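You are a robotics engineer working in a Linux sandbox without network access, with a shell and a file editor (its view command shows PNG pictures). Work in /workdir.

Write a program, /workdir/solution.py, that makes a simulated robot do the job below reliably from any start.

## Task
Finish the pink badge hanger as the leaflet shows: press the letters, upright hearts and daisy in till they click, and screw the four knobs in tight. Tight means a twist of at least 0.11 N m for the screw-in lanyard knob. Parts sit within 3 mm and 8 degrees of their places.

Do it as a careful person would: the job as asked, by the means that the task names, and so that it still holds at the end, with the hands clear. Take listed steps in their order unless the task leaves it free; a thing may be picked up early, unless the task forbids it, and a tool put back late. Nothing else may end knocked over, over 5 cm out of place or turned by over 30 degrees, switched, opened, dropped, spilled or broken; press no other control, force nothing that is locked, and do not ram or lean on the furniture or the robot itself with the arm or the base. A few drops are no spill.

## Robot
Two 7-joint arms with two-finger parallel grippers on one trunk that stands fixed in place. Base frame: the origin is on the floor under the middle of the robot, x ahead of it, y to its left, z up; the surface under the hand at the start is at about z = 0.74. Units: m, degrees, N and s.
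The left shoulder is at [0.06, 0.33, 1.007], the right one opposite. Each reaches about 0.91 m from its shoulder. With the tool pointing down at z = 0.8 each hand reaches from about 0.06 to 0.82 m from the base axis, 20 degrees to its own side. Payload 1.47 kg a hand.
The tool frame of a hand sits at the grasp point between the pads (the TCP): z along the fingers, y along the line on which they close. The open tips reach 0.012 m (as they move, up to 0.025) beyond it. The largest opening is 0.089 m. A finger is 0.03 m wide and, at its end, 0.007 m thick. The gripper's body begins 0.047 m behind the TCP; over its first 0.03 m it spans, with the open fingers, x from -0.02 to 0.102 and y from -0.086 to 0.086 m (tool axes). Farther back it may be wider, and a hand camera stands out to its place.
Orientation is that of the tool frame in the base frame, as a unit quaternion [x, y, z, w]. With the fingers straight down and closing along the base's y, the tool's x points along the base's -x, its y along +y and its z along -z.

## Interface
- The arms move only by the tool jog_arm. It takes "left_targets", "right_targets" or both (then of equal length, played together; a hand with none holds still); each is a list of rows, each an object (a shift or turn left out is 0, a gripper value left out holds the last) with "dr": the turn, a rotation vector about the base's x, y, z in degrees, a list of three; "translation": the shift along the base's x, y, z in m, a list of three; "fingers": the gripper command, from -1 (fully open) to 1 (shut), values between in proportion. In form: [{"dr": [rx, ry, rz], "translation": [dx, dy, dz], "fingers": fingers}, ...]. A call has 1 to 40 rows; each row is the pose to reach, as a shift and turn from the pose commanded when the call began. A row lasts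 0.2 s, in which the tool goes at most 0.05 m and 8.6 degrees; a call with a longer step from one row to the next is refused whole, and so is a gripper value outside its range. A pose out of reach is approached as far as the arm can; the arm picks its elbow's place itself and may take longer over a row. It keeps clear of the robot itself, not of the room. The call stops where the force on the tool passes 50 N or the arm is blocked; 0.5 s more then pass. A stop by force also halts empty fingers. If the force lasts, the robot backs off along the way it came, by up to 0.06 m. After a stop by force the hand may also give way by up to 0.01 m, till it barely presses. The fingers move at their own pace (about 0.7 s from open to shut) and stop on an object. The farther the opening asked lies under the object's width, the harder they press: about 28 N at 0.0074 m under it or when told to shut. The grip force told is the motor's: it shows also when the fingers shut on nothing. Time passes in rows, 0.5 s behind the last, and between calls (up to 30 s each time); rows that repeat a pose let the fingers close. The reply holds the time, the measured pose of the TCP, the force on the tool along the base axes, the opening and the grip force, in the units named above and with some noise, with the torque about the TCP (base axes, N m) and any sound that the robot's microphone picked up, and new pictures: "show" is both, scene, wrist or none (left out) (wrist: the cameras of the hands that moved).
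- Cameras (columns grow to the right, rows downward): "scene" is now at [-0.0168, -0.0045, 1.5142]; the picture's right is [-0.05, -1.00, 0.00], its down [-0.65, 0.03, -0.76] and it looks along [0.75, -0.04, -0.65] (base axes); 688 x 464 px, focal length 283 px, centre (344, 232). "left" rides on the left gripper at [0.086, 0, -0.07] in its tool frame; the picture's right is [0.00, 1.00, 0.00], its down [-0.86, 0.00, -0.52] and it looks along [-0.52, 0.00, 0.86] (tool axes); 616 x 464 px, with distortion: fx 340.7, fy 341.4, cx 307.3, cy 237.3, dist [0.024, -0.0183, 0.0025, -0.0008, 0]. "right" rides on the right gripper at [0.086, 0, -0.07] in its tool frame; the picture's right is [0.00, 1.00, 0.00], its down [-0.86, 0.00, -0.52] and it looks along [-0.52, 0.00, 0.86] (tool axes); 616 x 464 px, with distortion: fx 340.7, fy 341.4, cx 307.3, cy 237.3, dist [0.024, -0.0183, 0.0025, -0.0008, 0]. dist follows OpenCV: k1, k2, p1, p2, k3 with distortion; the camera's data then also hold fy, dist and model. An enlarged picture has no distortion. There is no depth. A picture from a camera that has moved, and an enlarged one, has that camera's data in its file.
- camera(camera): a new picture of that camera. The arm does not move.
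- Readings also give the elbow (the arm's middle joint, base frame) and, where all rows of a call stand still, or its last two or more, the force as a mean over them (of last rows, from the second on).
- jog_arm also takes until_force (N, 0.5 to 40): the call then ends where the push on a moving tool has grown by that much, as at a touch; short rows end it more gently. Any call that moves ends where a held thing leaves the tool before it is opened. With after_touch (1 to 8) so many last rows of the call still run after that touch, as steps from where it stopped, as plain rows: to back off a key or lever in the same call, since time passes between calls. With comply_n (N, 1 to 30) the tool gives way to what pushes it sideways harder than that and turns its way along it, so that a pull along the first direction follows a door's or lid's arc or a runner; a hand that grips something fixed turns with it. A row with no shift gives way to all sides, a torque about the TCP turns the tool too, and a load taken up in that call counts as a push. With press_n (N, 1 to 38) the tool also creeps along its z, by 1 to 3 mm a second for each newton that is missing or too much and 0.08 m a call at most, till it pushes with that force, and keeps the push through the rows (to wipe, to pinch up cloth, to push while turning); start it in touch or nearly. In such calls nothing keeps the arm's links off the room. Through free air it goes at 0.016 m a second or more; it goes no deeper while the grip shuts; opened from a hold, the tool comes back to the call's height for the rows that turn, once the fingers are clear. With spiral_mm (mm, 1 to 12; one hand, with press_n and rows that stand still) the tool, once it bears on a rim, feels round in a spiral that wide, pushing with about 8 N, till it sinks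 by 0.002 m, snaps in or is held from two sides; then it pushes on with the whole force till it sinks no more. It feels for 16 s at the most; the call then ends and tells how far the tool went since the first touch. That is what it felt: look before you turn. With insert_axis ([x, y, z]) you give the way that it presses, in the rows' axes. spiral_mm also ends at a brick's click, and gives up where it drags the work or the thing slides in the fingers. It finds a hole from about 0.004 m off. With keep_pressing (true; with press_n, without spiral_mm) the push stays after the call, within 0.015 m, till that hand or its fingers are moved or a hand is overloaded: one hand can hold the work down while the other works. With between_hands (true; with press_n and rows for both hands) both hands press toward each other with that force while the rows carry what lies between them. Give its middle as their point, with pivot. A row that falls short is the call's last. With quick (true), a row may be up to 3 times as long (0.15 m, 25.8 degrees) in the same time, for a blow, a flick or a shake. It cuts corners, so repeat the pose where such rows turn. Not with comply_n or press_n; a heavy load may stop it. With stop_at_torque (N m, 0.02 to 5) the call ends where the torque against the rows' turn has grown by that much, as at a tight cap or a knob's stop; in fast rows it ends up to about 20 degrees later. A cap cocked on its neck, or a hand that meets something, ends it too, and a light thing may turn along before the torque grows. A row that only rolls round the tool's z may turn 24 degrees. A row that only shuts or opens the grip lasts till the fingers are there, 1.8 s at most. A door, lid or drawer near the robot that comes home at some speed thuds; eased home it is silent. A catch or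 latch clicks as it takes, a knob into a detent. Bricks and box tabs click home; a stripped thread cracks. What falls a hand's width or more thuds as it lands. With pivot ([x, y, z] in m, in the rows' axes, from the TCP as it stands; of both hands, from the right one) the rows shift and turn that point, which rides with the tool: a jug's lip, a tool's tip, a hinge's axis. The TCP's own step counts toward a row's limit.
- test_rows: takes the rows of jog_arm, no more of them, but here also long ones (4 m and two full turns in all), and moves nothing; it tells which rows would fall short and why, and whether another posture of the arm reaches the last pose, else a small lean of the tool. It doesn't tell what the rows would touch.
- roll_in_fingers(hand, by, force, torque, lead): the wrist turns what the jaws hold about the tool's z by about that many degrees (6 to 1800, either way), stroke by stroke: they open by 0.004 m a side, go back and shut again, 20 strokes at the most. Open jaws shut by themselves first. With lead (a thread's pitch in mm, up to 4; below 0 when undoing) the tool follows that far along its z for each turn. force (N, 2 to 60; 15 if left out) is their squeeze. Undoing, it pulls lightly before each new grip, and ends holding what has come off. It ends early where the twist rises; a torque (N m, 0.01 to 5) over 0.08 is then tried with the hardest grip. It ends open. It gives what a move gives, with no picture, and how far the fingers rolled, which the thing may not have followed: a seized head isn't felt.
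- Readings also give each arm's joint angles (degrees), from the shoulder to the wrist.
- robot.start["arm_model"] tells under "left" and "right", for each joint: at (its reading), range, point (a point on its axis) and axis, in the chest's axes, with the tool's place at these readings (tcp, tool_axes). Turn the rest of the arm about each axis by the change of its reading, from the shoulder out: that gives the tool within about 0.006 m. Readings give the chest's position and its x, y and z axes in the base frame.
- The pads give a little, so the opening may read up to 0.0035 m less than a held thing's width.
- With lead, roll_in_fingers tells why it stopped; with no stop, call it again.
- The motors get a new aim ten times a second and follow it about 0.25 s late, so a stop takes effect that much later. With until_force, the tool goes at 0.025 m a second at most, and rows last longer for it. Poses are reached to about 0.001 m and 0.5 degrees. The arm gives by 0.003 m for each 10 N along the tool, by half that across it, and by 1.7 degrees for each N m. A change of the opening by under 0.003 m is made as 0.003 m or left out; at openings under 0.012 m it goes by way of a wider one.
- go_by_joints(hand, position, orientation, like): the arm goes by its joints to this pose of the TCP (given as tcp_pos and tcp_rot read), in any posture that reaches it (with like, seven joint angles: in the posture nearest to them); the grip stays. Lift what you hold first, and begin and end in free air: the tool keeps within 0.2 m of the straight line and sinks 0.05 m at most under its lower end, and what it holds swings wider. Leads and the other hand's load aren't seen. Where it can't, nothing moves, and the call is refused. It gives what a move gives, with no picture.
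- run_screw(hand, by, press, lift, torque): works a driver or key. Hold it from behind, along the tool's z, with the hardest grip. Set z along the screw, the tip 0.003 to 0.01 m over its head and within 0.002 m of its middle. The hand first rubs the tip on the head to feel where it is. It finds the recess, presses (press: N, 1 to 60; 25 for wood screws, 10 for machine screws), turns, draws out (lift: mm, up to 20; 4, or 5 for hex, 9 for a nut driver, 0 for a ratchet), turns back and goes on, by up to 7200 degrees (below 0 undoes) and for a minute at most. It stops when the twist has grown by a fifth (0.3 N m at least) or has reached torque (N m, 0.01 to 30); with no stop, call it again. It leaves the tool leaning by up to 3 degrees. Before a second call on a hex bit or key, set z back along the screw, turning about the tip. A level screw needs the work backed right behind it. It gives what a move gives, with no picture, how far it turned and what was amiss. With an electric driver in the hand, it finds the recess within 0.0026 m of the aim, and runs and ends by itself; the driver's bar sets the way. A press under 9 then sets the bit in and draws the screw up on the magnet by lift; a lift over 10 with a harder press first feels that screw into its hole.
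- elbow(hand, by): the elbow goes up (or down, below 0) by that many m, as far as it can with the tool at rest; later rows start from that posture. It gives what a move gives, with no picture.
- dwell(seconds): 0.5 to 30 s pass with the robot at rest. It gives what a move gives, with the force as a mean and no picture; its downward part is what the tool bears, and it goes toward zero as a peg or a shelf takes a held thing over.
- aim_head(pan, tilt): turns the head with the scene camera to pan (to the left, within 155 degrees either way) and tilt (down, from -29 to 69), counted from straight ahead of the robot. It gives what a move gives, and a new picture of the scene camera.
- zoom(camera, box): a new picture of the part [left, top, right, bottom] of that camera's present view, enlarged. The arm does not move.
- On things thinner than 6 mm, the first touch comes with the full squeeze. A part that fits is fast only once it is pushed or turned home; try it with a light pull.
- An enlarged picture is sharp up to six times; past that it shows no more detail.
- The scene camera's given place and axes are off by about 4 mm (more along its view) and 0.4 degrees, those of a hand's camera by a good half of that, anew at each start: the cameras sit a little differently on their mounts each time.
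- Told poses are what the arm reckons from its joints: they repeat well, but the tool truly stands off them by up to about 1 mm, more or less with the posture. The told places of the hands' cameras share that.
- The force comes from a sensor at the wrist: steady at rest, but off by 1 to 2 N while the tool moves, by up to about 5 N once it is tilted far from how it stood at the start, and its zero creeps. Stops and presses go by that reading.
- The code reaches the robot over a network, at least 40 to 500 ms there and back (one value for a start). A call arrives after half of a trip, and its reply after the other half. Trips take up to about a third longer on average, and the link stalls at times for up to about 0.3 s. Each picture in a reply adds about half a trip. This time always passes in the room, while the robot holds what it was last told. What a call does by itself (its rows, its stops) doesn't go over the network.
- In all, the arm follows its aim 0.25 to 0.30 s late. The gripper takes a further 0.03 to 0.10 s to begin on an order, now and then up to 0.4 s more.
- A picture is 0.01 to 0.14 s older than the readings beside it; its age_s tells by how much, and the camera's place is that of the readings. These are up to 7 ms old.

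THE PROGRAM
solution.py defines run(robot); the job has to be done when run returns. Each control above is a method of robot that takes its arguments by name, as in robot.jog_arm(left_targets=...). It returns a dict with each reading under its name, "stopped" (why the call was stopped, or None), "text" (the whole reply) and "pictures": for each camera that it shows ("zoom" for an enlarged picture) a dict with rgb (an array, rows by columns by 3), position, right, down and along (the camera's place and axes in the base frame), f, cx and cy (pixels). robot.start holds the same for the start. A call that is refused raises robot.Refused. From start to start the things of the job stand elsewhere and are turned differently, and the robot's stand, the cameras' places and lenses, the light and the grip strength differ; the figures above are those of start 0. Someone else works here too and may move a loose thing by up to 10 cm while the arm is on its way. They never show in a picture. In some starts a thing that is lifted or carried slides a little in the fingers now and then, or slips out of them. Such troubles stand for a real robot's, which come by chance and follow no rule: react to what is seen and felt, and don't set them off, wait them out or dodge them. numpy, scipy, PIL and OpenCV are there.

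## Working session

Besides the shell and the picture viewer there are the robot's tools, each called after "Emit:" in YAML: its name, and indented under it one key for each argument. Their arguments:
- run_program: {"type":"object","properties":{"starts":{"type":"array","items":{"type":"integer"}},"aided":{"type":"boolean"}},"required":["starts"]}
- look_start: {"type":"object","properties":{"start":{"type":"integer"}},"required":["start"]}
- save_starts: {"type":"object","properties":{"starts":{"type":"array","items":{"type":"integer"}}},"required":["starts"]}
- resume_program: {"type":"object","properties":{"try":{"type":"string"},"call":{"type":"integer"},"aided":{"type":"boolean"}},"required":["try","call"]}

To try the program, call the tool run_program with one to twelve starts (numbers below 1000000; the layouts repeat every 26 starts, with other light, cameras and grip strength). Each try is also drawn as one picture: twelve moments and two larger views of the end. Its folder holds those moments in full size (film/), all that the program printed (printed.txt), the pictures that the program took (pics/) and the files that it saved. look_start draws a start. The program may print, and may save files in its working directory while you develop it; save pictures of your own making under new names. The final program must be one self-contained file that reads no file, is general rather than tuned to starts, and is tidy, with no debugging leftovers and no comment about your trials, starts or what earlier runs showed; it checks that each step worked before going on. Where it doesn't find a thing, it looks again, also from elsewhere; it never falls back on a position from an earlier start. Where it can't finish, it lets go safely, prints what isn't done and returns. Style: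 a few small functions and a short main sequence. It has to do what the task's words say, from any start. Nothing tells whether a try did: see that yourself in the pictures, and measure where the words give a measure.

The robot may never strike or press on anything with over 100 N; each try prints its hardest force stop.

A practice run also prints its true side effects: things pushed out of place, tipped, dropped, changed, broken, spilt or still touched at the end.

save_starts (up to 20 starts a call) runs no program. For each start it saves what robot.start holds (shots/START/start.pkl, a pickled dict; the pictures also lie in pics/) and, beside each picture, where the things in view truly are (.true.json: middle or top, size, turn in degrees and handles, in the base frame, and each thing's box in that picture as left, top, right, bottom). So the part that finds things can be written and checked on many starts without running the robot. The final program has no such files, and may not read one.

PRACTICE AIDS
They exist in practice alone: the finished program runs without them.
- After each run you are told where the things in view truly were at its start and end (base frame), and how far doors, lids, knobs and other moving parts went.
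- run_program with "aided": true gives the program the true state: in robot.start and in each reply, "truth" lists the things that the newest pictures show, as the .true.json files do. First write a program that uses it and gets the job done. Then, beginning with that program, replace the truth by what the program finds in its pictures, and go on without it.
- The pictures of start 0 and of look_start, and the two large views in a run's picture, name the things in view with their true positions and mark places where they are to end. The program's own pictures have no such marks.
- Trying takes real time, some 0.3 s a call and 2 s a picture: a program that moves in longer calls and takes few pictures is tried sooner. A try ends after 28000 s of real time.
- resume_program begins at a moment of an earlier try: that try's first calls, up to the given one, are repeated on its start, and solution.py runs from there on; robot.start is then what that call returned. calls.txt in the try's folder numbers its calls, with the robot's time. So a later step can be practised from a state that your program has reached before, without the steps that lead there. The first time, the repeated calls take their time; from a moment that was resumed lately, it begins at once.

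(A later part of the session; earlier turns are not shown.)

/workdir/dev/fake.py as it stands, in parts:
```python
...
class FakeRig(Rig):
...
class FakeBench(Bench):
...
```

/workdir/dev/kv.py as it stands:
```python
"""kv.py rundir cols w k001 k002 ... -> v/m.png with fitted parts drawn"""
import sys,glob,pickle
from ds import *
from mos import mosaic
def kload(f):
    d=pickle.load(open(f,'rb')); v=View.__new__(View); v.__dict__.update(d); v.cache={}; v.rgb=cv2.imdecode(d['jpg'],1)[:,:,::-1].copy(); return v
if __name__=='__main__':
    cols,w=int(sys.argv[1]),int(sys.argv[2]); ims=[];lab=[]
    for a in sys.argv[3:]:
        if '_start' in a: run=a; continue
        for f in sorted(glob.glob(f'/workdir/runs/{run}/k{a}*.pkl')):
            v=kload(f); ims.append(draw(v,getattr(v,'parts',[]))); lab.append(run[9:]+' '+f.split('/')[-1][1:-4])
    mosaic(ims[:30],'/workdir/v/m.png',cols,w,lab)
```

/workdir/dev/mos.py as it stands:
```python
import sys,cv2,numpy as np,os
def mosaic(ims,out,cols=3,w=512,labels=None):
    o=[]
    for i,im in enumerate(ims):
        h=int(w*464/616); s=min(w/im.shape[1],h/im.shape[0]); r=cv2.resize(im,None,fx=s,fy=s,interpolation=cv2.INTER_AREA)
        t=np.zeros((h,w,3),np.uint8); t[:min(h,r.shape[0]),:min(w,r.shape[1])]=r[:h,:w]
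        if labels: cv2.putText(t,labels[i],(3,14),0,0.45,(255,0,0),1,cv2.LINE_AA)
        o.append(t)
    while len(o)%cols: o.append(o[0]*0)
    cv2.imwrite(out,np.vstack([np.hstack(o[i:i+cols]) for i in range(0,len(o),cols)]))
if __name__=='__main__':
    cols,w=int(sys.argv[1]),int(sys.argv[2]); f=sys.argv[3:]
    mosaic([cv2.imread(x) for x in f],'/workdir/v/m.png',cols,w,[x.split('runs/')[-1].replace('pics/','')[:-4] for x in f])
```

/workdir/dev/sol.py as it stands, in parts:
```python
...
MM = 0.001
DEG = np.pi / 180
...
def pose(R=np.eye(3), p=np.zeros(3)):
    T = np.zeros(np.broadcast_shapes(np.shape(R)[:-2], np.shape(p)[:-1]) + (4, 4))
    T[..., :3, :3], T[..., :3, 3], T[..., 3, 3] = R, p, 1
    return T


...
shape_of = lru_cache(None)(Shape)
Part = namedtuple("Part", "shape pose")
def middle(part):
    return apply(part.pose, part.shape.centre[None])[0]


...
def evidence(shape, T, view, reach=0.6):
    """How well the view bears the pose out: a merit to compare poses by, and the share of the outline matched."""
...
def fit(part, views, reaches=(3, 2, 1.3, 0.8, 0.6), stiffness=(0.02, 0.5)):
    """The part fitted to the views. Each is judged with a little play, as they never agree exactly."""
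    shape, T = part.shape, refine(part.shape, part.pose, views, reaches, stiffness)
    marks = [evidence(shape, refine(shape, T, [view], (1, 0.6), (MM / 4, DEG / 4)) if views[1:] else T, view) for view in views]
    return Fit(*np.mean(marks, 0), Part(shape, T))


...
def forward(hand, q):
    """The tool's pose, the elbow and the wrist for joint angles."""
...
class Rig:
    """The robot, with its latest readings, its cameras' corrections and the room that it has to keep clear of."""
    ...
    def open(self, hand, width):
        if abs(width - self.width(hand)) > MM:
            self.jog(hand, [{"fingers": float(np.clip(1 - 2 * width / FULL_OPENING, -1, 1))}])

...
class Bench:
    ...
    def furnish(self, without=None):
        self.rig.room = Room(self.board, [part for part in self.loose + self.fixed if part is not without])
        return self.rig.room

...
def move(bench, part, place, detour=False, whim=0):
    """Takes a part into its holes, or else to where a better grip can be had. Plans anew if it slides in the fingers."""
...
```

```bash
cd /workdir; grep -B12 -A8 "TROUBLE.*blocked" runs/015_start59/log.txt | cut -c1-170; grep -B6 -A6 "forearm" runs/015_start59/trace.txt | cut -c1-260; tail -1 runs/015_start59/log.txt
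```

```text
[490 1458s]   found knob merit -39.14 rival 0 share 0.09 [426.27  33.86 756.08] tilt 6.58 k107
[492 1461s]   found knob merit -51.04 rival 0 share 0.13 [425.61   7.65 758.5 ] tilt 15.01 k108
[494 1464s]   found knob merit -34.33 rival 0 share 0.15 [509.06  45.21 763.87] tilt 1.53 k109
[498 1474s] inspect knob right [0.24 0.02 0.76] k112 [-0.5]
[500 1476s]   found knob merit 79.24 rival 27.06 share 0.74 [253.93  22.14 747.8 ] tilt 85.73 k113
[503 1480s]   found knob merit 95.09 rival 0 share 0.88 [253.55  22.29 751.13] tilt 83.02 k114
[503 1480s] surveyed ['knob']
[503 1480s]   best stop place 9.54 [ 0.52 -0.37  0.77] 1.00
[503 1480s] MOVE knob right to place pick z [ 0.2  -0.18 -0.96] put z [ 0.   -0.94 -0.34] w 25.00
[508 1493s]   see knob right share 0.76 moved [ 0.22 -0.02 -0.15] [-0.05 -0.01  0.01] k115
[511 1498s]   shut -0.30 [-0.9, -0.9, 0.2] off [-0.46  0.44  0.18]
[512 1501s]   held 0.72 shift [-0.26 -0.32 -0.38] turn [-0.04  0.61 -0.09] k116
[517 1513s] TROUBLE the right arm was stopped: stopped in row 17 (right hand): the arm was blocked (forearm on something outside); the commanded pose is now the measured 
[530 1550s] inspect knob right [ 0.44 -0.18  0.76] k117 [-0.85]
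[532 1553s]   found knob merit 67.66 rival 36.15 share 1.00 [ 435.43 -179.31  770.58] tilt 0.26 k118
[534 1558s]   found knob merit 72.74 rival 0 share 0.90 [ 435.65 -179.27  771.21] tilt 0.43 k119
[534 1558s]   best stop place 3.43 [ 0.52 -0.37  0.77] 1.00
[534 1558s] MOVE knob right to place pick z [-0.08  0.33 -0.94] put z [ 0.24  0.24 -0.94] w 25.00
[538 1565s]   see knob right share 0.91 moved [ 0.02  0.03 -0.38] [-0.18  0.34 -0.01] k120
[541 1571s]   shut -0.30 [-0.7, -0.8, 0.6] off [ 0.32 -0.03  0.62]
[542 1574s]   held 0.50 shift [-0.12  0.11  0.02] turn [-0.18  0.07 -0.11] k121
#511 jog_arm right {} t=1498.5 p [236.1  27.7 774.8] F [-0.9, -0.9, 0.2] M [0.12, -0.11, 0.06] w 0.0247 stop None
#512 jog_arm right {'until_force': 10} t=1500.9 p [235.9  27.7 809.6] F [-0.8, -0.8, -0.2] M [0.1, -0.11, 0.06] w 0.0247 stop None
#513 jog_arm right {} t=1502.6 p [235.9  28.1 877.1] F [-0.8, -0.8, 0.0] M [0.1, -0.1, 0.06] w 0.0247 stop None
#514 jog_arm right {} t=1503.7 p [235.7  28.  900.8] F [-0.9, -1.0, -0.1] M [0.13, -0.12, 0.07] w 0.0247 stop None
#515 go_by_joints right {} t=1507.6 p [ 521.4 -345.6  918.6] F [-0.8, -1.0, 0.0] M [0.06, -0.02, 0.13] w 0.0247 stop None
#516 dwell right {'seconds': 0.5} t=1508.9 p [ 521.5 -345.2  918.6] F [-1.0, -0.9, 0.0] M [0.05, -0.03, 0.15] w 0.0247 stop None
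#517 jog_arm right {'until_force': 5} t=1513.1 p [ 525.1 -344.   846.1] F [-1.3, -1.1, 0.2] M [0.1, -0.06, 0.18] w 0.0247 stop stopped in row 17 (right hand): the arm was blocked (forearm on something outside); the commanded pose is now the measured one
      KEY the right forearm leant on something, up to 61 N 
      KEY hardest press of base, trunk or arm so far 57 N
      KEY stops so far 1
#518 jog_arm right {'until_force': 5} t=1515.6 p [ 525.2 -344.7  892.6] F [-1.0, -0.8, 0.1] M [0.07, -0.04, 0.15] w 0.0247 stop None
      KEY the right forearm leant on something, up to 7 N 
      KEY hardest press of base, trunk or arm so far 57 N
      KEY stops so far 1
#519 jog_arm right {'until_force': 5} t=1524.6 p [ 435.6 -159.2  892.7] F [-0.5, -1.1, 0.2] M [0.09, -0.01, 0.07] w 0.0247 stop None
      KEY right hand out of reach, approached as far as the arm can row 11 (row 11: joint 5, 6 at its end (1 is at the shoulder); short by 0.007 m and 0.0 degrees)
      KEY hardest press of base, trunk or arm so far 57 N
      KEY stops so far 1
[571 1772s] END [] snapsnapsnapsnapsnapsnapsnapsnapsnap cpu 50.95 rss 204
```

```bash
cd /workdir; ls runs/015_start59 | grep -v "^k[0-9]" | head -40; grep -n "go_by_joints" runs/015_start59/calls.txt | awk -F: '$1>600 && $1<660' | cut -c1-330 | tail -8; grep -B9 "inspect knob" runs/015_start59/log.txt | grep -A12 "TROUBLE the knob" | cut -c1-150; grep -B12 "TROUBLE the knob isn't where" runs/015_start59/log.txt | cut -c1-170
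```

```text
calls.txt
film
film.png
log.txt
pics
plan1221.pickle
plan1439.pickle
plan1479.pickle
plan1557.pickle
plan214.pickle
plan276.pickle
plan335.pickle
plan393.pickle
plan447.pickle
plan501.pickle
plan558.pickle
plan622.pickle
plan682.pickle
plan754.pickle
plan996.pickle
printed.txt
solution.py
trace.txt
615:615 1472.7 s go_by_joints
618:618 1474.9 s go_by_joints
621:621 1477.7 s go_by_joints
627:627 1488.6 s go_by_joints
638:638 1507.6 s go_by_joints
650:650 1543.0 s go_by_joints
655:655 1551.6 s go_by_joints
658:658 1556.6 s go_by_joints
[483 1447s] TROUBLE the knob isn't where it was
[488 1456s] inspect knob right [0.44 0.06 0.76] k106 [0.36 0.48]
[490 1458s]   found knob merit -39.14 rival 0 share 0.09 [426.27  33.86 756.08] tilt 6.58 k107
[492 1461s]   found knob merit -51.04 rival 0 share 0.13 [425.61   7.65 758.5 ] tilt 15.01 k108
[494 1464s]   found knob merit -34.33 rival 0 share 0.15 [509.06  45.21 763.87] tilt 1.53 k109
[498 1474s] inspect knob right [0.24 0.02 0.76] k112 [-0.5]
[500 1476s]   found knob merit 79.24 rival 27.06 share 0.74 [253.93  22.14 747.8 ] tilt 85.73 k113
[503 1480s]   found knob merit 95.09 rival 0 share 0.88 [253.55  22.29 751.13] tilt 83.02 k114
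[503 1480s] surveyed ['knob']
[503 1480s]   best stop place 9.54 [ 0.52 -0.37  0.77] 1.00
[503 1480s] MOVE knob right to place pick z [ 0.2  -0.18 -0.96] put z [ 0.   -0.94 -0.34] w 25.00
[508 1493s]   see knob right share 0.76 moved [ 0.22 -0.02 -0.15] [-0.05 -0.01  0.01] k115
[511 1498s]   shut -0.30 [-0.9, -0.9, 0.2] off [-0.46  0.44  0.18]
[464 1262s]   see knob right share 0.66 moved [-0.14 -0.24 -0.37] [0.04 0.06 0.02] k104
[464 1262s]   seat? [-0.78  0.35  5.38] lean 0.34 twist -0.29
[467 1267s]   knob gripped 24.70 [0.5, 0.5, 0.6]
[468 1331s]   rolled 1080.00 None [-0.4, -0.5, 0.1] None
[469 1393s]   rolled 1010.00 None [-0.6, -0.5, 0.0] None
[470 1415s]   rolled 40.00 the twist at the wrist rose to the torque asked for [-0.7, -0.6, 0.0] None
[471 1427s]   rolled 1.00 the twist at the wrist rose to the torque asked for [-0.8, -0.6, 0.0] None
[478 1438s]   fingertips at [ 0.15  0.56 -1.03] right
[479 1440s] === DONE knob
[479 1440s]   best stop place 5.36 [ 0.52 -0.37  0.77] 1.00
[479 1440s] MOVE knob right to place pick z [-0.36 -0.22 -0.91] put z [ 0.17 -0.62 -0.77] w 25.00
[483 1447s]   see knob right share 0.11 moved [ 1.88 -8.31  5.16] [  7.43 -12.62   1.14] k105
[483 1447s] TROUBLE the knob isn't where it was
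```

```bash
cd /workdir/dev; cat > replay.py <<'EOF'
from fake import *
def load(run,name):
    d=pickle.load(open(f'/workdir/runs/{run}/{name}.pickle','rb')); rig=FakeRig(d['q']); rig.parked=set(d['parked'])
    B=FakeBench(rig,d['board'],[]); B.loose=[Part(shape_of(k),T) for k,T in d['loose']]; B.fixed=[Part(shape_of(k),T) for k,T in d['fixed']]; B.furnish()
    part=min(B.loose,key=lambda p:norm(p.pose-d['part'][1])); return rig,B,part,Part(part.shape,d['place'])
EOF
python - <<'EOF'
from replay import *
rig,B,part,place=load('015_start59','plan1479')
go=Rig.go
def g(self,hand,q,splits=3):
    T,e,w=forward(hand,q); print(hand,(q/DEG).round(),'tcp',T[:3,3],'elbow',e,'wrist',w,'x',T[:3,0]); return go(self,hand,q)
FakeRig.go=g
move(B,part,place); T,e,w=forward('right',rig.q['right']); print(e,w)
print([ (p.shape.kind,middle(p)) for p in B.fixed if p.shape.kind=='knob'])
EOF
grep -n "MOVE\|DONE" ../runs/015_start59/log.txt | tail -12 | cut -c1-130; grep "found knob" ../runs/015_start59/log.txt | head -12 | cut -c1-120
```

```text
right [ 64.  28.  13. 100. 157. -62.  95.] tcp [0.237 0.034 0.873] elbow [ 0.128 -0.161  1.242] wrist [0.19  0.153 1.097] x [-0.971  0.087 -0.221]
right [ 42.  58. -28.  79. 140. -81. -51.] tcp [ 0.521 -0.345  0.918] elbow [ 0.279 -0.165  1.124] wrist [ 0.58  -0.096  0.957] x [ 0.    -0.342  0.94 ]
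[ 0.29  -0.159  1.086] [ 0.576 -0.095  0.893]
[('knob', array([ 0.521, -0.086,  0.791])), ('knob', array([ 0.521, -0.161,  0.791])), ('knob', array([ 0.521, -0.291,  0.791]))]
154:[336 683s] MOVE daisy right to place pick z [-0.03  0.4  -0.92] put z [ 0.16  0.07 -0.98] w 30.25
166:[363 754s] === DONE daisy
168:[363 754s] MOVE knob left to place pick z [ 0.34  0.43 -0.84] put z [-0.2  -0.74 -0.64] w 25.00
186:[405 996s] === DONE knob
188:[405 996s] MOVE knob right to place pick z [ 0.24  0.64 -0.73] put z [ 0.45 -0.45 -0.77] w 25.00
207:[444 1222s] === DONE knob
209:[444 1222s] MOVE knob right to place pick z [ 0.29  0.84 -0.45] put z [ 0.24 -0.24 -0.94] w 25.00
226:[479 1440s] === DONE knob
228:[479 1440s] MOVE knob right to place pick z [-0.36 -0.22 -0.91] put z [ 0.17 -0.62 -0.77] w 25.00
240:[503 1480s] MOVE knob right to place pick z [ 0.2  -0.18 -0.96] put z [ 0.   -0.94 -0.34] w 25.00
249:[534 1558s] MOVE knob right to place pick z [-0.08  0.33 -0.94] put z [ 0.24  0.24 -0.94] w 25.00
266:[569 1769s] === DONE knob
[45 86s]   found knob merit 93.11 rival 0 share 0.95 [435.02  57.33 756.33] tilt 64.84 k013
[47 90s]   found knob merit 92.41 rival 0 share 0.88 [435.01  57.42 757.09] tilt 64.90 k014
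[66 120s]   found knob merit 105.70 rival 0 share 0.91 [ 666.63 -265.21  759.21] tilt 83.40 k022
[69 124s]   found knob merit 90.04 rival 0 share 0.79 [ 666.52 -264.97  760.17] tilt 83.00 k023
[81 150s]   found knob merit 68.29 rival 28.78 share 0.73 [ 353.86 -360.9   747.19] tilt 86.36 k028
[84 159s]   found knob merit 88.38 rival 0 share 0.81 [ 353.78 -361.38  751.48] tilt 82.94 k029
[111 212s]   found knob merit 81.76 rival 21.94 share 0.73 [365.03 -89.9  747.18] tilt 86.07 k040
[113 215s]   found knob merit 84.91 rival 0 share 0.79 [364.84 -90.04 751.4 ] tilt 82.52 k041
[490 1458s]   found knob merit -39.14 rival 0 share 0.09 [426.27  33.86 756.08] tilt 6.58 k107
[492 1461s]   found knob merit -51.04 rival 0 share 0.13 [425.61   7.65 758.5 ] tilt 15.01 k108
[494 1464s]   found knob merit -34.33 rival 0 share 0.15 [509.06  45.21 763.87] tilt 1.53 k109
[500 1476s]   found knob merit 79.24 rival 27.06 share 0.74 [253.93  22.14 747.8 ] tilt 85.73 k113
```

View /workdir/runs/015_start59/film.png

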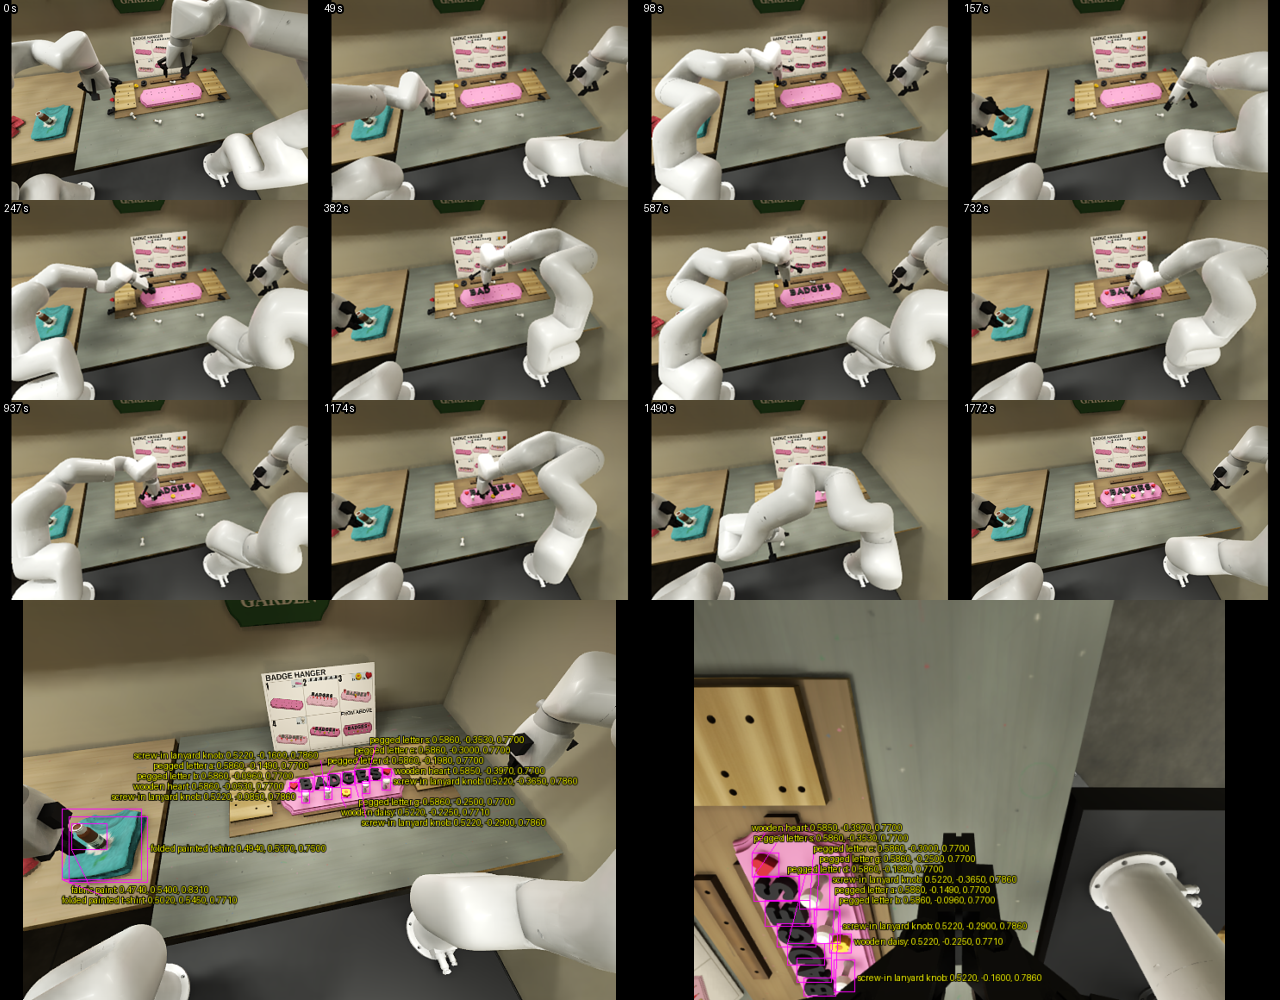

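```bash
cd /workdir; cat > dev/slips.py <<'EOF'
import re,sys,glob,numpy as np
for d in sorted(glob.glob('/workdir/runs/%s_start*'%sys.argv[1])):
    L=open(d+'/log.txt').read().split('\n'); out=[]; cur=None
    for l in L:
        if 'MOVE' in l:
            w=l.split(); cur=[w[3][:2]+('t' if 'to table' in l else '')+'/'+str(int(float(w[-1])))]; out.append(cur); n=0
        elif cur is not None and ' held ' in l and 'TROUBLE' not in l:
            v=[np.array(x.split(),float) for x in re.findall(r'\[([^\]]*)\]',l)[1:3]]; n+=1
            if np.linalg.norm(v[0])>(2.5 if n==1 else 1.5) or np.linalg.norm(v[1])>(8 if n==1 else 4): cur.append('h%d:%.0fmm,%.0fdeg'%(n,np.linalg.norm(v[0]),np.linalg.norm(v[1])))
        elif cur is not None and 'left the tool' in l: cur.append('DROP')
        elif cur is not None and "didn't come up" in l: cur.append('STUCK')
    print(d.split('start')[1],' '.join(':'.join(c) for c in out[:30]))
EOF
python dev/slips.py 015; grep -B3 "left the tool" runs/015_start{49,58,64,46}/trace.txt | cut -c14-200 | grep -v "^$"
```

```text
t49/trace.txt-#172 jog_arm right {} t=326.5 p [ 658.4 -178.6  780.4] F [-0.2, 0.5, 1.6] M [-0.09, -0.02, 0.0] w 0.0524 stop None
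t49/trace.txt-#173 jog_arm right {'until_force': 10} t=328.9 p [ 658.  -178.7  815.6] F [0.3, 0.6, 0.9] M [-0.11, 0.04, 0.0] w 0.0524 stop None
t49/trace.txt-#174 jog_arm right {} t=330.4 p [ 657.8 -178.6  872.3] F [-0.1, 0.1, 0.7] M [-0.04, -0.02, -0.01] w 0.0524 stop None
t49/trace.txt:#175 go_by_joints right {} t=332.9 p [352.5  -0.1 877.5] F [-0.1, 0.8, 1.6] M [-0.13, 0.01, 0.0] w 0.0 stop stopped (right hand): the held thing left the tool; the commanded
t49/trace.txt-      KEY heard thud
t49/trace.txt:      KEY stopped (right hand) the held thing left the tool; the commanded pose is now the measured one
t49/trace.txt-#441 jog_arm right {'until_force': 3} t=860.7 p [ 583.9 -250.4  807.7] F [-0.9, -0.2, 2.3] M [0.02, -0.13, 0.01] w 0.0329 stop stopped in row 17 (right hand): the force on t
t49/trace.txt-#442 jog_arm right {'press_n': 24, 'comply_n': 2} t=864.3 p [ 585.8 -250.3  806.4] F [-2.2, 0.1, 26.3] M [0.0, 0.04, 0.0] w 0.0301 stop None
t49/trace.txt-      KEY heard snap
t49/trace.txt:#443 jog_arm right {'press_n': 1, 'comply_n': 2} t=865.5 p [ 583.7 -250.6  806.7] F [-0.8, -0.1, 1.7] M [0.01, -0.12, -0.01] w 0.0332 stop stopped in row 3 (right hand): the
t49/trace.txt-#494 jog_arm right {'until_force': 3} t=969.3 p [ 583.8 -352.3  807.9] F [-0.8, -0.4, 2.5] M [0.03, -0.11, 0.0] w 0.0329 stop stopped in row 16 (right hand): the force on th
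t49/trace.txt-#495 jog_arm right {'press_n': 24, 'comply_n': 2} t=972.3 p [ 585.9 -352.1  806.4] F [-2.5, 0.9, 24.6] M [-0.01, -0.05, 0.01] w 0.0304 stop None
t49/trace.txt-      KEY heard snap
t49/trace.txt:#496 jog_arm right {'press_n': 1, 'comply_n': 2} t=973.5 p [ 584.9 -352.3  806.9] F [-1.0, -0.2, 1.6] M [0.03, -0.16, 0.01] w 0.0329 stop stopped in row 3 (right hand): the 
t49/trace.txt-#767 jog_arm right {} t=1967.6 p [364.3  -3.  772.7] F [0.1, -0.7, 3.0] M [-0.19, -0.24, -0.06] w 0.0245 stop None
t49/trace.txt-#768 jog_arm right {'until_force': 10} t=1970.0 p [364.4  -2.9 806.8] F [0.1, -0.9, 2.2] M [-0.13, -0.17, -0.07] w 0.0245 stop None
t49/trace.txt-#769 jog_arm right {} t=1971.8 p [364.1  -3.5 874.3] F [-0.1, -0.4, 2.5] M [-0.18, -0.2, -0.05] w 0.0245 stop None
t49/trace.txt:#770 go_by_joints right {} t=1974.4 p [ 459.9 -130.7  871.8] F [0.6, -3.3, 2.9] M [0.07, -0.03, -0.06] w 0.0 stop stopped (right hand): the held thing left the tool; the com
t49/trace.txt-      KEY heard thud
t49/trace.txt:      KEY stopped (right hand) the held thing left the tool; the commanded pose is now the measured one
t58/trace.txt-#217 jog_arm left {'until_force': 3} t=452.0 p [ 585.6 -150.9  807.5] F [0.3, 0.7, 0.2] M [-0.06, 0.07, 0.01] w 0.0326 stop stopped in row 17 (left hand): the force on the t
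t58/trace.txt-#218 jog_arm left {'press_n': 24, 'comply_n': 2} t=455.1 p [ 587.  -151.1  806. ] F [-1.4, 2.6, 24.6] M [-0.01, 0.12, -0.03] w 0.0314 stop None
t58/trace.txt-      KEY heard snap
t58/trace.txt:#219 jog_arm left {'press_n': 1, 'comply_n': 2} t=456.5 p [ 586.1 -151.4  806.5] F [0.4, 0.7, -0.4] M [-0.1, 0.07, 0.0] w 0.0336 stop stopped in row 4 (left hand): the held 
t58/trace.txt-#297 jog_arm right {'until_force': 3} t=618.8 p [ 584.4 -253.3  807.4] F [-0.2, 0.4, 1.5] M [-0.06, -0.05, 0.0] w 0.0333 stop stopped in row 17 (right hand): the force on th
t58/trace.txt-#298 jog_arm right {'press_n': 24, 'comply_n': 2} t=621.9 p [ 587.  -252.9  806. ] F [-1.1, 0.5, 24.6] M [-0.05, 0.14, -0.01] w 0.0307 stop None
t58/trace.txt-      KEY heard snap
t58/trace.txt:#299 jog_arm right {'press_n': 1, 'comply_n': 2} t=623.2 p [ 584.  -253.1  806.3] F [-0.2, 0.1, 1.2] M [-0.06, -0.04, -0.01] w 0.0333 stop stopped in row 3 (right hand): the
t58/trace.txt-#514 jog_arm left {} t=1557.1 p [720.6  18.8 874.2] F [0.9, -0.1, -1.0] M [0.02, 0.12, 0.0] w 0.0528 stop None
t58/trace.txt-#515 go_by_joints left {} t=1559.5 p [340.2   9.3 874.6] F [1.1, 0.1, -0.6] M [-0.04, 0.15, -0.01] w 0.0528 stop None
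t58/trace.txt-#516 dwell right {'seconds': 0.5} t=1560.8 p [ 330.1 -485.1  999.9] F [-0.1, 0.7, 0.7] M [-0.11, -0.03, -0.01] w 0.0 stop None
t58/trace.txt:#517 jog_arm left {'until_force': 5} t=1564.0 p [340.7   8.6 811.2] F [1.0, 0.2, -0.4] M [-0.04, 0.14, -0.01] w 0.0115 stop stopped in row 14 (left hand): the held thing lef
t58/trace.txt-#542 jog_arm right {} t=1613.4 p [287.5 -55.4 770.4] F [-3.1, 0.6, 1.8] M [-0.27, -0.29, -0.37] w 0.025 stop None
t58/trace.txt-#543 jog_arm right {'until_force': 10} t=1615.9 p [287.8 -54.9 805.2] F [-3.0, 0.6, 1.5] M [-0.24, -0.27, -0.36] w 0.025 stop None
t58/trace.txt-#544 jog_arm right {} t=1617.9 p [287.4 -55.2 873.2] F [-3.1, 0.8, 1.7] M [-0.29, -0.29, -0.37] w 0.025 stop None
t58/trace.txt:#545 go_by_joints right {} t=1621.7 p [ 408.8 -149.   876.8] F [-1.9, 0.6, 1.0] M [-0.16, -0.23, -0.18] w 0.0 stop stopped (right hand): the held thing left the tool; the co
t58/trace.txt:      KEY stopped (right hand) the held thing left the tool; the commanded pose is now the measured one
t64/trace.txt-#216 jog_arm right {'until_force': 3} t=440.9 p [ 586.1 -249.7  807. ] F [-0.1, -0.1, 0.9] M [0.03, 0.04, -0.01] w 0.0332 stop stopped in row 18 (right hand): the force on t
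t64/trace.txt-#217 jog_arm right {'press_n': 24, 'comply_n': 2} t=444.0 p [ 587.9 -249.6  805.9] F [-1.6, -0.7, 25.1] M [0.02, 0.21, 0.01] w 0.0307 stop None
t64/trace.txt-      KEY heard snap
t64/trace.txt:#218 jog_arm right {'press_n': 1, 'comply_n': 2} t=445.3 p [ 585.2 -249.9  806.3] F [0.0, -0.2, 0.3] M [0.03, -0.01, 0.0] w 0.0335 stop stopped in row 3 (right hand): the he
t64/trace.txt-#268 jog_arm right {'until_force': 3} t=553.2 p [ 585.9 -351.5  807.4] F [0.1, -0.1, 1.2] M [0.02, 0.01, 0.0] w 0.0329 stop stopped in row 16 (right hand): the force on the 
t64/trace.txt-#269 jog_arm right {'press_n': 24, 'comply_n': 2} t=556.4 p [ 587.5 -351.5  805.7] F [-1.3, -0.1, 25.2] M [0.1, 0.15, -0.04] w 0.0329 stop None
t64/trace.txt-      KEY heard snap
t64/trace.txt:#270 jog_arm right {'press_n': 1, 'comply_n': 2} t=557.6 p [ 584.2 -351.6  806.1] F [-0.6, -0.4, 1.3] M [0.04, 0.03, -0.02] w 0.0307 stop stopped in row 3 (right hand): the 
t64/trace.txt-#278 jog_arm right {'until_force': 5} t=573.9 p [755.2  39.6 786.1] F [0.2, -0.2, 0.5] M [0.0, 0.05, -0.01] w 0.0307 stop None
t64/trace.txt-#279 jog_arm right {} t=575.1 p [755.2  39.6 786. ] F [0.1, -0.3, 0.5] M [0.02, 0.05, 0.0] w 0.0257 stop None
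t64/trace.txt-#280 jog_arm right {'until_force': 10} t=577.6 p [755.2  39.3 820.8] F [0.0, 0.0, 0.2] M [-0.02, 0.02, -0.03] w 0.0257 stop None
t64/trace.txt:#281 jog_arm right {} t=579.3 p [755.1  39.4 876. ] F [0.1, -0.4, 0.6] M [0.01, 0.04, -0.01] w 0.0 stop stopped in row 3 (right hand): the held thing left the tool; the comm
t46/trace.txt-#219 jog_arm right {'until_force': 3} t=460.5 p [ 585.1 -249.4  808.7] F [0.5, 0.6, 0.8] M [-0.08, 0.08, 0.0] w 0.0332 stop stopped in row 16 (right hand): the force on the 
t46/trace.txt-#220 jog_arm right {'press_n': 24, 'comply_n': 2} t=463.5 p [ 587.1 -249.3  807.3] F [-0.6, 0.8, 23.6] M [-0.09, 0.17, 0.0] w 0.0295 stop None
t46/trace.txt-      KEY heard snap
t46/trace.txt:#221 jog_arm right {'press_n': 1, 'comply_n': 2} t=464.7 p [ 584.9 -249.3  807.3] F [0.4, 0.5, 0.1] M [-0.08, 0.07, 0.0] w 0.0329 stop stopped in row 3 (right hand): the hel
t46/trace.txt-#273 jog_arm right {'until_force': 3} t=573.7 p [ 585.5 -353.5  808.5] F [0.4, 0.2, 0.9] M [-0.03, 0.07, 0.01] w 0.0329 stop stopped in row 16 (right hand): the force on the
t46/trace.txt-#274 jog_arm right {'press_n': 24, 'comply_n': 2} t=577.3 p [ 586.5 -353.6  807.2] F [-0.7, 0.8, 24.5] M [0.0, 0.14, 0.0] w 0.0304 stop None
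t46/trace.txt-      KEY heard snap
t46/trace.txt:#275 jog_arm right {'press_n': 1, 'comply_n': 2} t=578.5 p [ 584.1 -353.6  807. ] F [0.4, 0.4, 0.1] M [-0.03, 0.07, 0.0] w 0.0332 stop stopped in row 4 (right hand): the hel
t46/trace.txt-#367 jog_arm right {'until_force': 5} t=760.9 p [332.   -2.8 771.2] F [0.5, 0.1, 0.2] M [-0.03, 0.07, -0.01] w 0.0325 stop None
t46/trace.txt-#368 jog_arm right {} t=761.9 p [332.   -2.7 771.4] F [0.5, 0.3, 0.4] M [-0.04, 0.07, -0.01] w 0.0257 stop None
t46/trace.txt-#369 jog_arm right {'until_force': 10} t=764.3 p [332.6  -3.5 805.9] F [0.4, 0.3, 0.0] M [-0.03, 0.05, -0.01] w 0.0257 stop None
t46/trace.txt:#370 jog_arm right {} t=765.6 p [331.9  -2.8 866.4] F [-0.1, 0.4, 0.7] M [-0.07, 0.03, -0.01] w 0.0 stop stopped in row 4 (right hand): the held thing left the tool; the comTraceback (most recent call last):
  File "/workdir/dev/slips.py", line 9, in <module>
    if np.linalg.norm(v[0])>(2.5 if n==1 else 1.5) or np.linalg.norm(v[1])>(8 if n==1 else 4): cur.append('h%d:%.0fmm,%.0fdeg'%(n,np.linalg.norm(v[0]),np.linalg.norm(v[1])))
                                                                                                                                                                      ~^^^
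IndexError: list index out of range
```

```bash
cd /workdir; sed -i "s/\]',l)\[1:3\]\]/]',l)[-2:]]/" dev/slips.py; python dev/slips.py 015; grep -c thud runs/015_*/trace.txt | tr '\n' ' '; tail -qn1 runs/015_*/log.txt | grep -o "snap.*" | sed 's/snap/s/g'
```

```text
runs/015_start27/trace.txt:0 runs/015_start36/trace.txt:0 runs/015_start40/trace.txt:0 runs/015_start46/trace.txt:0 runs/015_start49/trace.txt:2 runs/015_start50/trace.txt:0 runs/015_start51/trace.txt:0 runs/015_start56/trace.txt:0 runs/015_start58/trace.txt:0 runs/015_start59/trace.txt:0 runs/015_start64/trace.txt:0 runs/015_start71/trace.txt:0 sssssss cpu 336.19 rss 216
sssssssss cpu 99.87 rss 215
sssssssss cpu 87.32 rss 216
sthudssssssssthud cpu 127.88 rss 216
sssssssss cpu 127.24 rss 215
sssssssss cpu 73.71 rss 219
sssssssss cpu 105.67 rss 216
sssssssss cpu 60.83 rss 197
sssssssss cpu 50.95 rss 204
ssssssss cpu 166.32 rss 216
sssssssss cpu 65.21 rss 214Traceback (most recent call last):
  File "/workdir/dev/slips.py", line 8, in <module>
    v=[np.array(x.split(),float) for x in re.findall(r'\[([^\]]*)\]',l)[-2:]]; n+=1
       ~~~~~~~~^^^^^^^^^^^^^^^^^
ValueError: could not convert string to float: '254s'
```

```bash
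cd /workdir; sed -i "s/' held ' in l and 'TROUBLE' not in l/' held ' in l and 'shift' in l/" dev/slips.py; python dev/slips.py 015
```

```text
27 B/51 A/51 D/51 G/51 E/60:h2:2mm,0deg S/50 het/26 het/26 het/26:h1:1mm,8deg het/26 het/26 het/26 het/26 het/26 het/26 het/26 het/26 het/26 het/26 het/26 het/26 het/26 het/26 het/26:h1:1mm,10deg het/26 het/26 het/26 het/26:h1:1mm,9deg het/26 het/26
36 B/51 A/56:STUCK A/56:h2:0mm,8deg D/51 G/51:h2:2mm,2deg E/51 S/50:h2:2mm,0deg het/26 het/26 het/26 het/26 het/26 het/26 het/26 het/26 het/26 het/26 het/26 het/26 het/26 het/26 het/26 het/26:STUCK het/22 het/26 het/26 het/26 het/26 het/26 het/26
40 B/56 A/51:h2:2mm,1deg D/51 G/52 Et/51 E/51 E/51:h2:2mm,0deg S/51 het/28:STUCK het/22 het/22:h1:5mm,40deg he/26:h1:3mm,3deg he/26 he/26 he/26 he/26 he/27 he/27:h1:4mm,8deg da/30 kn/25 kn/25:h2:2mm,0deg kn/25 knt/52 kn/25
46 B/51 A/51 D/51 G/50:h2:7mm,2deg E/51 S/51 he/26 het/26 het/26 he/26:DROP het/29 he/26:h2:6mm,4deg dat/30 da/30 kn/25 kn/25 knt/52 knt/25 kn/25 kn/25
49 B/51 knt/52:DROP At/56 A/51 D/51:h1:6mm,14deg D/51:h2:2mm,0deg G/52:h2:3mm,6deg E/51:h2:2mm,0deg S/50 het/26 he/26:h2:2mm,2deg he/29 da/30 kn/25 kn/25:h2:2mm,2deg kn/25 knt/25 kn/25:DROP kn/25
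50 B/51 A/51 D/51 G/51 E/51:h2:2mm,1deg S/51 het/26 het/26 het/26 het/26 het/26 het/26 het/26 het/26 he/26 he/26:h2:2mm,1deg da/30 knt/25 kn/25 kn/25:h2:2mm,0deg knt/52 kn/25 knt/25 knt/25 kn/25
51 Bt/56 B/51 A/56 D/51 G/49 E/51 St/51 S/51:h2:2mm,0deg he/26 he/26 da/30 knt/52 kn/25 kn/25 kn/25 kn/25
56 B/51 A/51:h2:2mm,1deg D/54:h2:2mm,0deg G/51 E/51:h2:2mm,0deg S/50 het/29 het/29 he/26:h2:3mm,4deg het/26 het/26 het/26 he/26 da/30:h2:2mm,0deg kn/25:h2:8mm,15deg kn/25 kn/25 kn/25 kn/25:h2:2mm,1deg
58 B/51 A/51:h2:2mm,1deg D/51 G/48 Et/60 E/51:h2:2mm,0deg S/49 he/26 he/26 da/30 kn/25 kn/25 kn/25 knt/52:DROP kn/25:DROP kn/25
59 B/51 A/51:h2:2mm,0deg D/54 G/51:h2:2mm,0deg E/60 S/51 he/26 he/26 da/30 kn/25 kn/25 kn/25 kn/25 kn/25 kn/25
64 B/51 A/51 D/51:h2:1mm,5deg G/49 E/51:h2:0mm,5deg S/50 he/26:DROP he/26:h2:2mm,1deg da/30 kn/25 kn/25 kn/25 kn/25:h2:2mm,0deg
71 B/51 A/51 D/51:h2:2mm,0deg G/50 E/51 S/51:h2:2mm,2deg het/29 he/26 he/26:h1:4mm,2deg he/26 da/30 kn/25 kn/25 kn/25 knt/25 kn/25:h2:2mm,0deg
```

```bash
cd /workdir; grep -B22 -A14 "TROUBLE the fingers don't" runs/015_start56/log.txt | cut -c1-150; grep -v "best stop\|TROUBLE no grip" runs/015_start56/log.txt | tail -42 | cut -c1-130
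```

```text
[491 1019s]   holes shown 3 k110
[493 1026s]   holes [ 0.71 -0.26 -0.43] touch [-0.19  0.01  0.2 ]
[495 1028s]   see daisy right share 0.93 moved [0.4  0.21 0.2 ] [-0.13  0.56 -0.11] k111
[495 1028s]   seat? [ 0.78 -0.19 -0.04] lean 0.77 twist 0.11
[501 1039s]   fingertips at [-0.18 -0.46  0.52] right
[502 1042s]   pressed 24 [-1.1, -1.1, 22.8] snap
[504 1047s] === DONE daisy
[504 1047s]   best stop place 8.37 [0.52 0.06 0.77] 1.00
[504 1047s] MOVE knob left to place pick z [-0.23 -0.79 -0.57] put z [ 0.   -0.5  -0.87] w 25.00
[511 1062s]   see knob left share 0.86 moved [ 0.63 -0.3  -0.01] [ 0.54 -0.21  0.13] k112
[514 1068s]   shut -0.20 [-0.8, 0.4, 0.3] off [-0.11 -0.27 -0.06]
[515 1070s]   held 0.68 shift [-0.26  0.29  0.13] turn [-0.17 -0.28  0.29] k113
[519 1082s]   held 0.39 shift [-3.65 -0.92  7.14] turn [ 0.56 15.01  0.15] k114
[519 1082s]   best stop place 2.55 [0.52 0.06 0.77] 1.00
[523 1089s]   held 0.40 shift [-0.34 -0.27  0.01] turn [ 0.07 -0.39  0.13] k115
[523 1089s]   holes shown 1 k116
[525 1094s]   holes [-0.72 -0.48  0.33] touch [-0.63 -0.34  7.42]
[526 1111s]   spiral [-1.43  1.46  2.52] None
[528 1114s]   see knob left share 0.26 moved [-0.43  3.19 17.89] [-56.8  -37.09   0.12] k117
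[528 1114s]   seat? [-0.08  0.43  3.28] lean 0.82 twist -0.08
[533 1121s]   see knob left share 0.51 moved [  1.15  19.8  -12.8 ] [-94.51 -28.72  -0.66] k118
[533 1121s]   seat? [ 7.12 -0.28 16.13] lean 99.57 twist 0.26
[533 1121s] TROUBLE the fingers don't get round the knob
[536 1126s] inspect knob left [0.52 0.07 0.79] k119 [0.05 0.74 0.88]
[538 1128s]   found knob merit -35.32 rival 0 share 0.26 [501.42  81.67 797.61] tilt 26.55 k120
[540 1131s]   found knob merit 55.17 rival 0 share 0.62 [521.41  84.65 775.13] tilt 86.87 k121
[542 1134s]   found knob merit 52.17 rival 0 share 0.60 [521.43  85.43 780.19] tilt 83.40 k122
[542 1134s]   best stop place inf [0.52 0.06 0.77] 1.00
[542 1134s] TROUBLE no grip will do for the knob
[544 1137s] inspect knob left [0.52 0.09 0.78] k123 [-0.06  0.04  0.51]
[546 1140s]   found knob merit 54.87 rival 0 share 0.63 [521.55  84.73 775.72] tilt 86.66 k124
[548 1143s]   found knob merit 57.36 rival 0 share 0.62 [521.42  85.38 780.17] tilt 83.56 k125
[548 1143s]   best stop place inf [0.52 0.06 0.77] 1.00
[548 1143s] TROUBLE no grip will do for the knob
[550 1147s] inspect knob left [0.52 0.09 0.78] k126 [-0.21 -0.06  0.62]
[552 1149s]   found knob merit 60.57 rival 0 share 0.64 [521.26  84.46 775.24] tilt 86.85 k127
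[554 1152s]   found knob merit 48.38 rival 0 share 0.56 [521.39  85.3  780.26] tilt 83.62 k128
[665 1502s]   rolled 1.00 the twist at the wrist rose to the torque asked for [-0.3, -0.9, 0.0] None
[672 1513s]   fingertips at [-0.03 -0.19 -0.88] left
[673 1515s] === DONE knob
[673 1515s] MOVE knob right to place pick z [ 0.33 -0.38 -0.86] put z [-0.22  0.84 -0.5 ] w 25.00
[679 1528s]   see knob right share 0.78 moved [ 1.83  0.2  -0.  ] [ 0.34 -0.24  0.26] k175
[682 1534s]   shut -0.60 [-0.7, -0.3, 0.3] off [-0.53  0.16 -0.01]
[683 1536s]   held 0.72 shift [-0.17  0.35  0.69] turn [ 0.09 -0.92  0.14] k176
[684 1538s] refused go_by_joints it found no way there; nothing moved [  -3.     56.37   -4.15   74.54 -121.59  -86.69   44.  ] [ 
[685 1540s] refused go_by_joints it found no way there; nothing moved [  -3.     56.37   -4.15   74.54 -121.59  -86.69   44.  ] [ 
[689 1548s]   held 0.62 shift [0.32 0.41 0.89] turn [-0.23  1.57 -0.3 ] k177
[689 1548s]   holes shown 0 k178
[691 1552s]   holes [0. 0. 0.] touch [0.38 0.45 5.7 ]
[693 1555s]   see knob right share 0.68 moved [-0.22 -0.19 -0.21] [ 0.08 -0.04 -0.02] k179
[693 1555s]   seat? [0.19 0.38 5.55] lean 0.20 twist -0.12
[697 1562s]   see knob right share 0.63 moved [-0.02 -0.01 -0.29] [-0.08  0.26  0.  ] k180
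[697 1562s]   seat? [0.07 0.34 5.26] lean 0.29 twist -0.12
[700 1568s]   knob gripped 24.80 [-1.0, -1.6, 0.6]
[701 1630s]   rolled 1040.00 None [-0.4, -0.5, 0.5] None
[702 1690s]   rolled 900.00 None [-0.5, -0.5, -0.1] None
[703 1731s]   rolled 207.00 the twist at the wrist rose to the torque asked for [-1.0, -0.8, 0.4] None
[704 1743s]   rolled 1.00 the twist at the wrist rose to the torque asked for [-0.6, -1.2, 0.6] None
[712 1755s]   fingertips at [ 0.23 -0.16 -1.08] right
[713 1757s] === DONE knob
[713 1757s] MOVE knob right to place pick z [ 0.56  0.15 -0.82] put z [ 0.35 -0.35 -0.87] w 25.00
[717 1764s]   see knob right share 0.85 moved [ 0.39 -1.68 -0.75] [0.95 0.1  2.43] k181
[720 1770s]   shut -0.60 [-0.6, -0.8, 0.7] off [ 1.58 -0.88  0.7 ]
[721 1772s]   held 0.48 shift [-0.39  0.41  0.43] turn [-1.12  0.03  0.74] k182
[725 1781s]   held 0.60 shift [-1.35  1.18 -0.38] turn [ 0.85 -0.41 -0.49] k183
[725 1781s]   holes shown 1 k184
[727 1786s]   holes [ 0.36 -0.27  0.16] touch [ 0.27 -0.61  5.27]
[729 1789s]   see knob right share 0.70 moved [0.04 0.06 0.13] [-0.42 -0.11 -0.24] k185
[729 1789s]   seat? [ 0.86 -0.77  5.54] lean 0.31 twist 0.08
[733 1794s]   see knob right share 0.63 moved [-0.76  0.26 -0.49] [ 0.    0.06 -0.01] k186
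[733 1794s]   seat? [ 0.07 -0.5   5.05] lean 0.27 twist 0.07
[736 1800s]   knob gripped 24.40 [-0.5, -1.3, 0.9]
[737 1862s]   rolled 1080.00 None [-0.5, -1.3, 0.6] None
[738 1924s]   rolled 960.00 None [-0.2, -1.4, -0.1] None
[739 1948s]   rolled 109.00 the twist at the wrist rose to the torque asked for [-0.1, -0.9, 0.1] None
[740 1959s]   rolled 1.00 the twist at the wrist rose to the torque asked for [-0.3, -1.3, 0.5] None
[748 1971s]   fingertips at [-0.09 -0.36 -1.08] right
[749 1973s] === DONE knob
[751 1976s] END ['knob'] snapsnapsnapsnapsnapsnapsnapsnapsnap cpu 105.67 rss 216
```

```bash
cd /workdir/dev; python kv.py 4 400 015_start56 113 114 115 117 118 182 183 177
```

```text
(no output)
```

View /workdir/v/m.png

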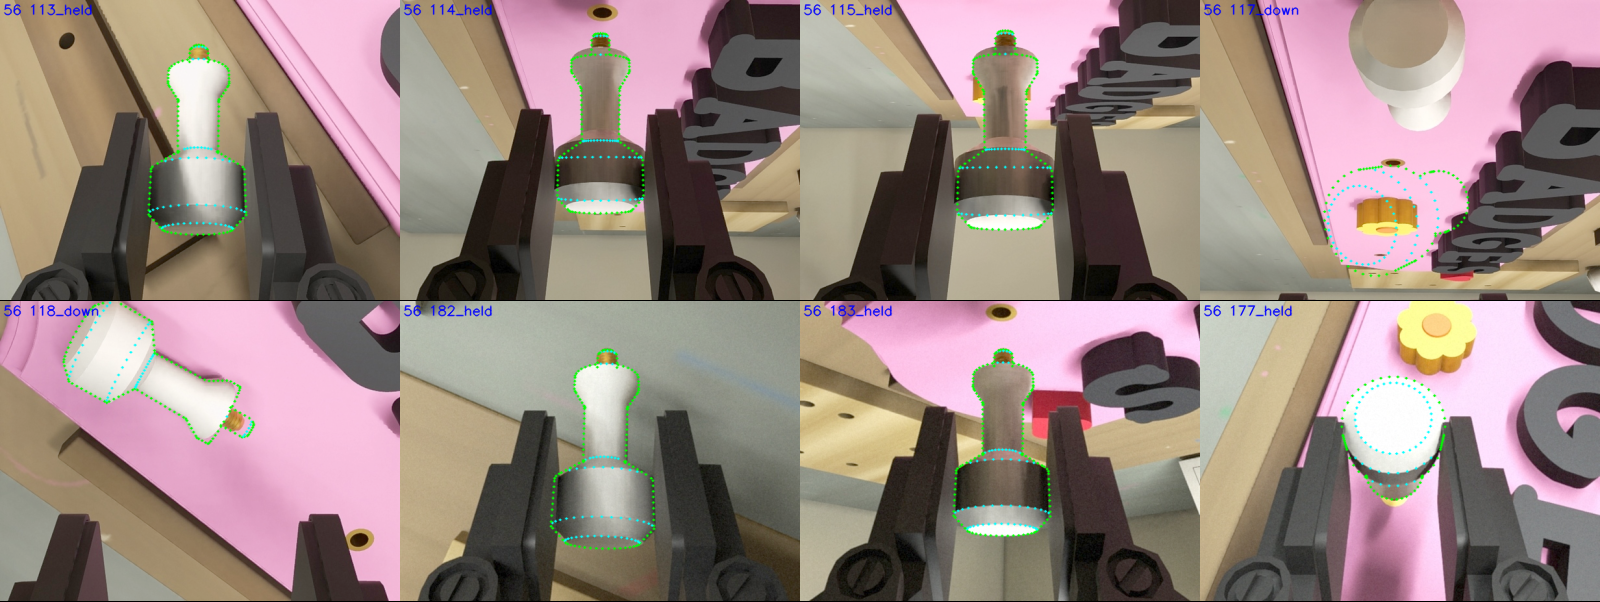

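```bash
cd /workdir/dev; cat > ev3.py <<'EOF'
import re
from kv import *
for d in sorted(glob.glob('/workdir/runs/%s_start*'%sys.argv[1])):
    prev=None
    for l in open(d+'/log.txt'):
        if 'MOVE' in l: prev=None
        if ' held ' in l and 'shift' in l:
            k=l.split()[-1]; v=kload(glob.glob(f'{d}/{k}_*')[0]); kind,T=v.parts[0]; sh=shape_of(kind)
            a=[np.array(x.split(),float) for x in re.findall(r'\[([^\]]*)\]',l)[-2:]]; share=float(l.split()[3])
            if prev is not None and (norm(a[0])>2.5 or norm(a[1])>4 or share<0.5):
                near=fit(Part(sh,v.pose@prev),[v],(3,2,1.3,0.8,0.6,0.6),(1.5*MM,4*DEG)); 
                print(d[-2:],k,kind,a[0],a[1],'near %.0f %.2f'%near[:2],'final %.0f %.2f'%evidence(sh,T,v))
            prev=inv(v.pose)@T
EOF
python ev3.py 015
```

```text
36 k053 A [0.04 0.16 0.29] [-1.71  0.36 -7.46] near 35 0.49 final 83 0.63
36 k248 knob [ 0.28 -0.49  0.16] [ 0.6   3.99 -0.63] near 87 0.65 final -13 0.29
46 k059 G [3.91 1.11 5.19] [-1.04  1.12 -0.66] near -77 0.15 final 133 0.70
46 k099 heart [-5.3  -1.34  1.28] [-0.46 -4.3  -0.86] near 32 0.38 final 44 0.73
49 k121 G [1.73 2.01 0.95] [-2.62  0.42  5.41] near 147 0.78 final 147 0.78
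56 k084 heart [2.2  1.08 1.78] [ 0.25 -2.19  3.6 ] near -23 0.24 final 30 0.82
56 k114 knob [-3.65 -0.92  7.14] [ 0.56 15.01  0.15] near -21 0.28 final 4 0.38
56 k115 knob [-0.34 -0.27  0.01] [ 0.07 -0.39  0.13] near 13 0.42 final 11 0.40
64 k054 D [0.08 1.21 0.58] [-1.12  4.4   1.2 ] near 105 0.76 final 106 0.75
64 k064 E [ 0.07 -0.19 -0.1 ] [ 0.18 -4.76  0.67] near 134 0.67 final 134 0.67
```

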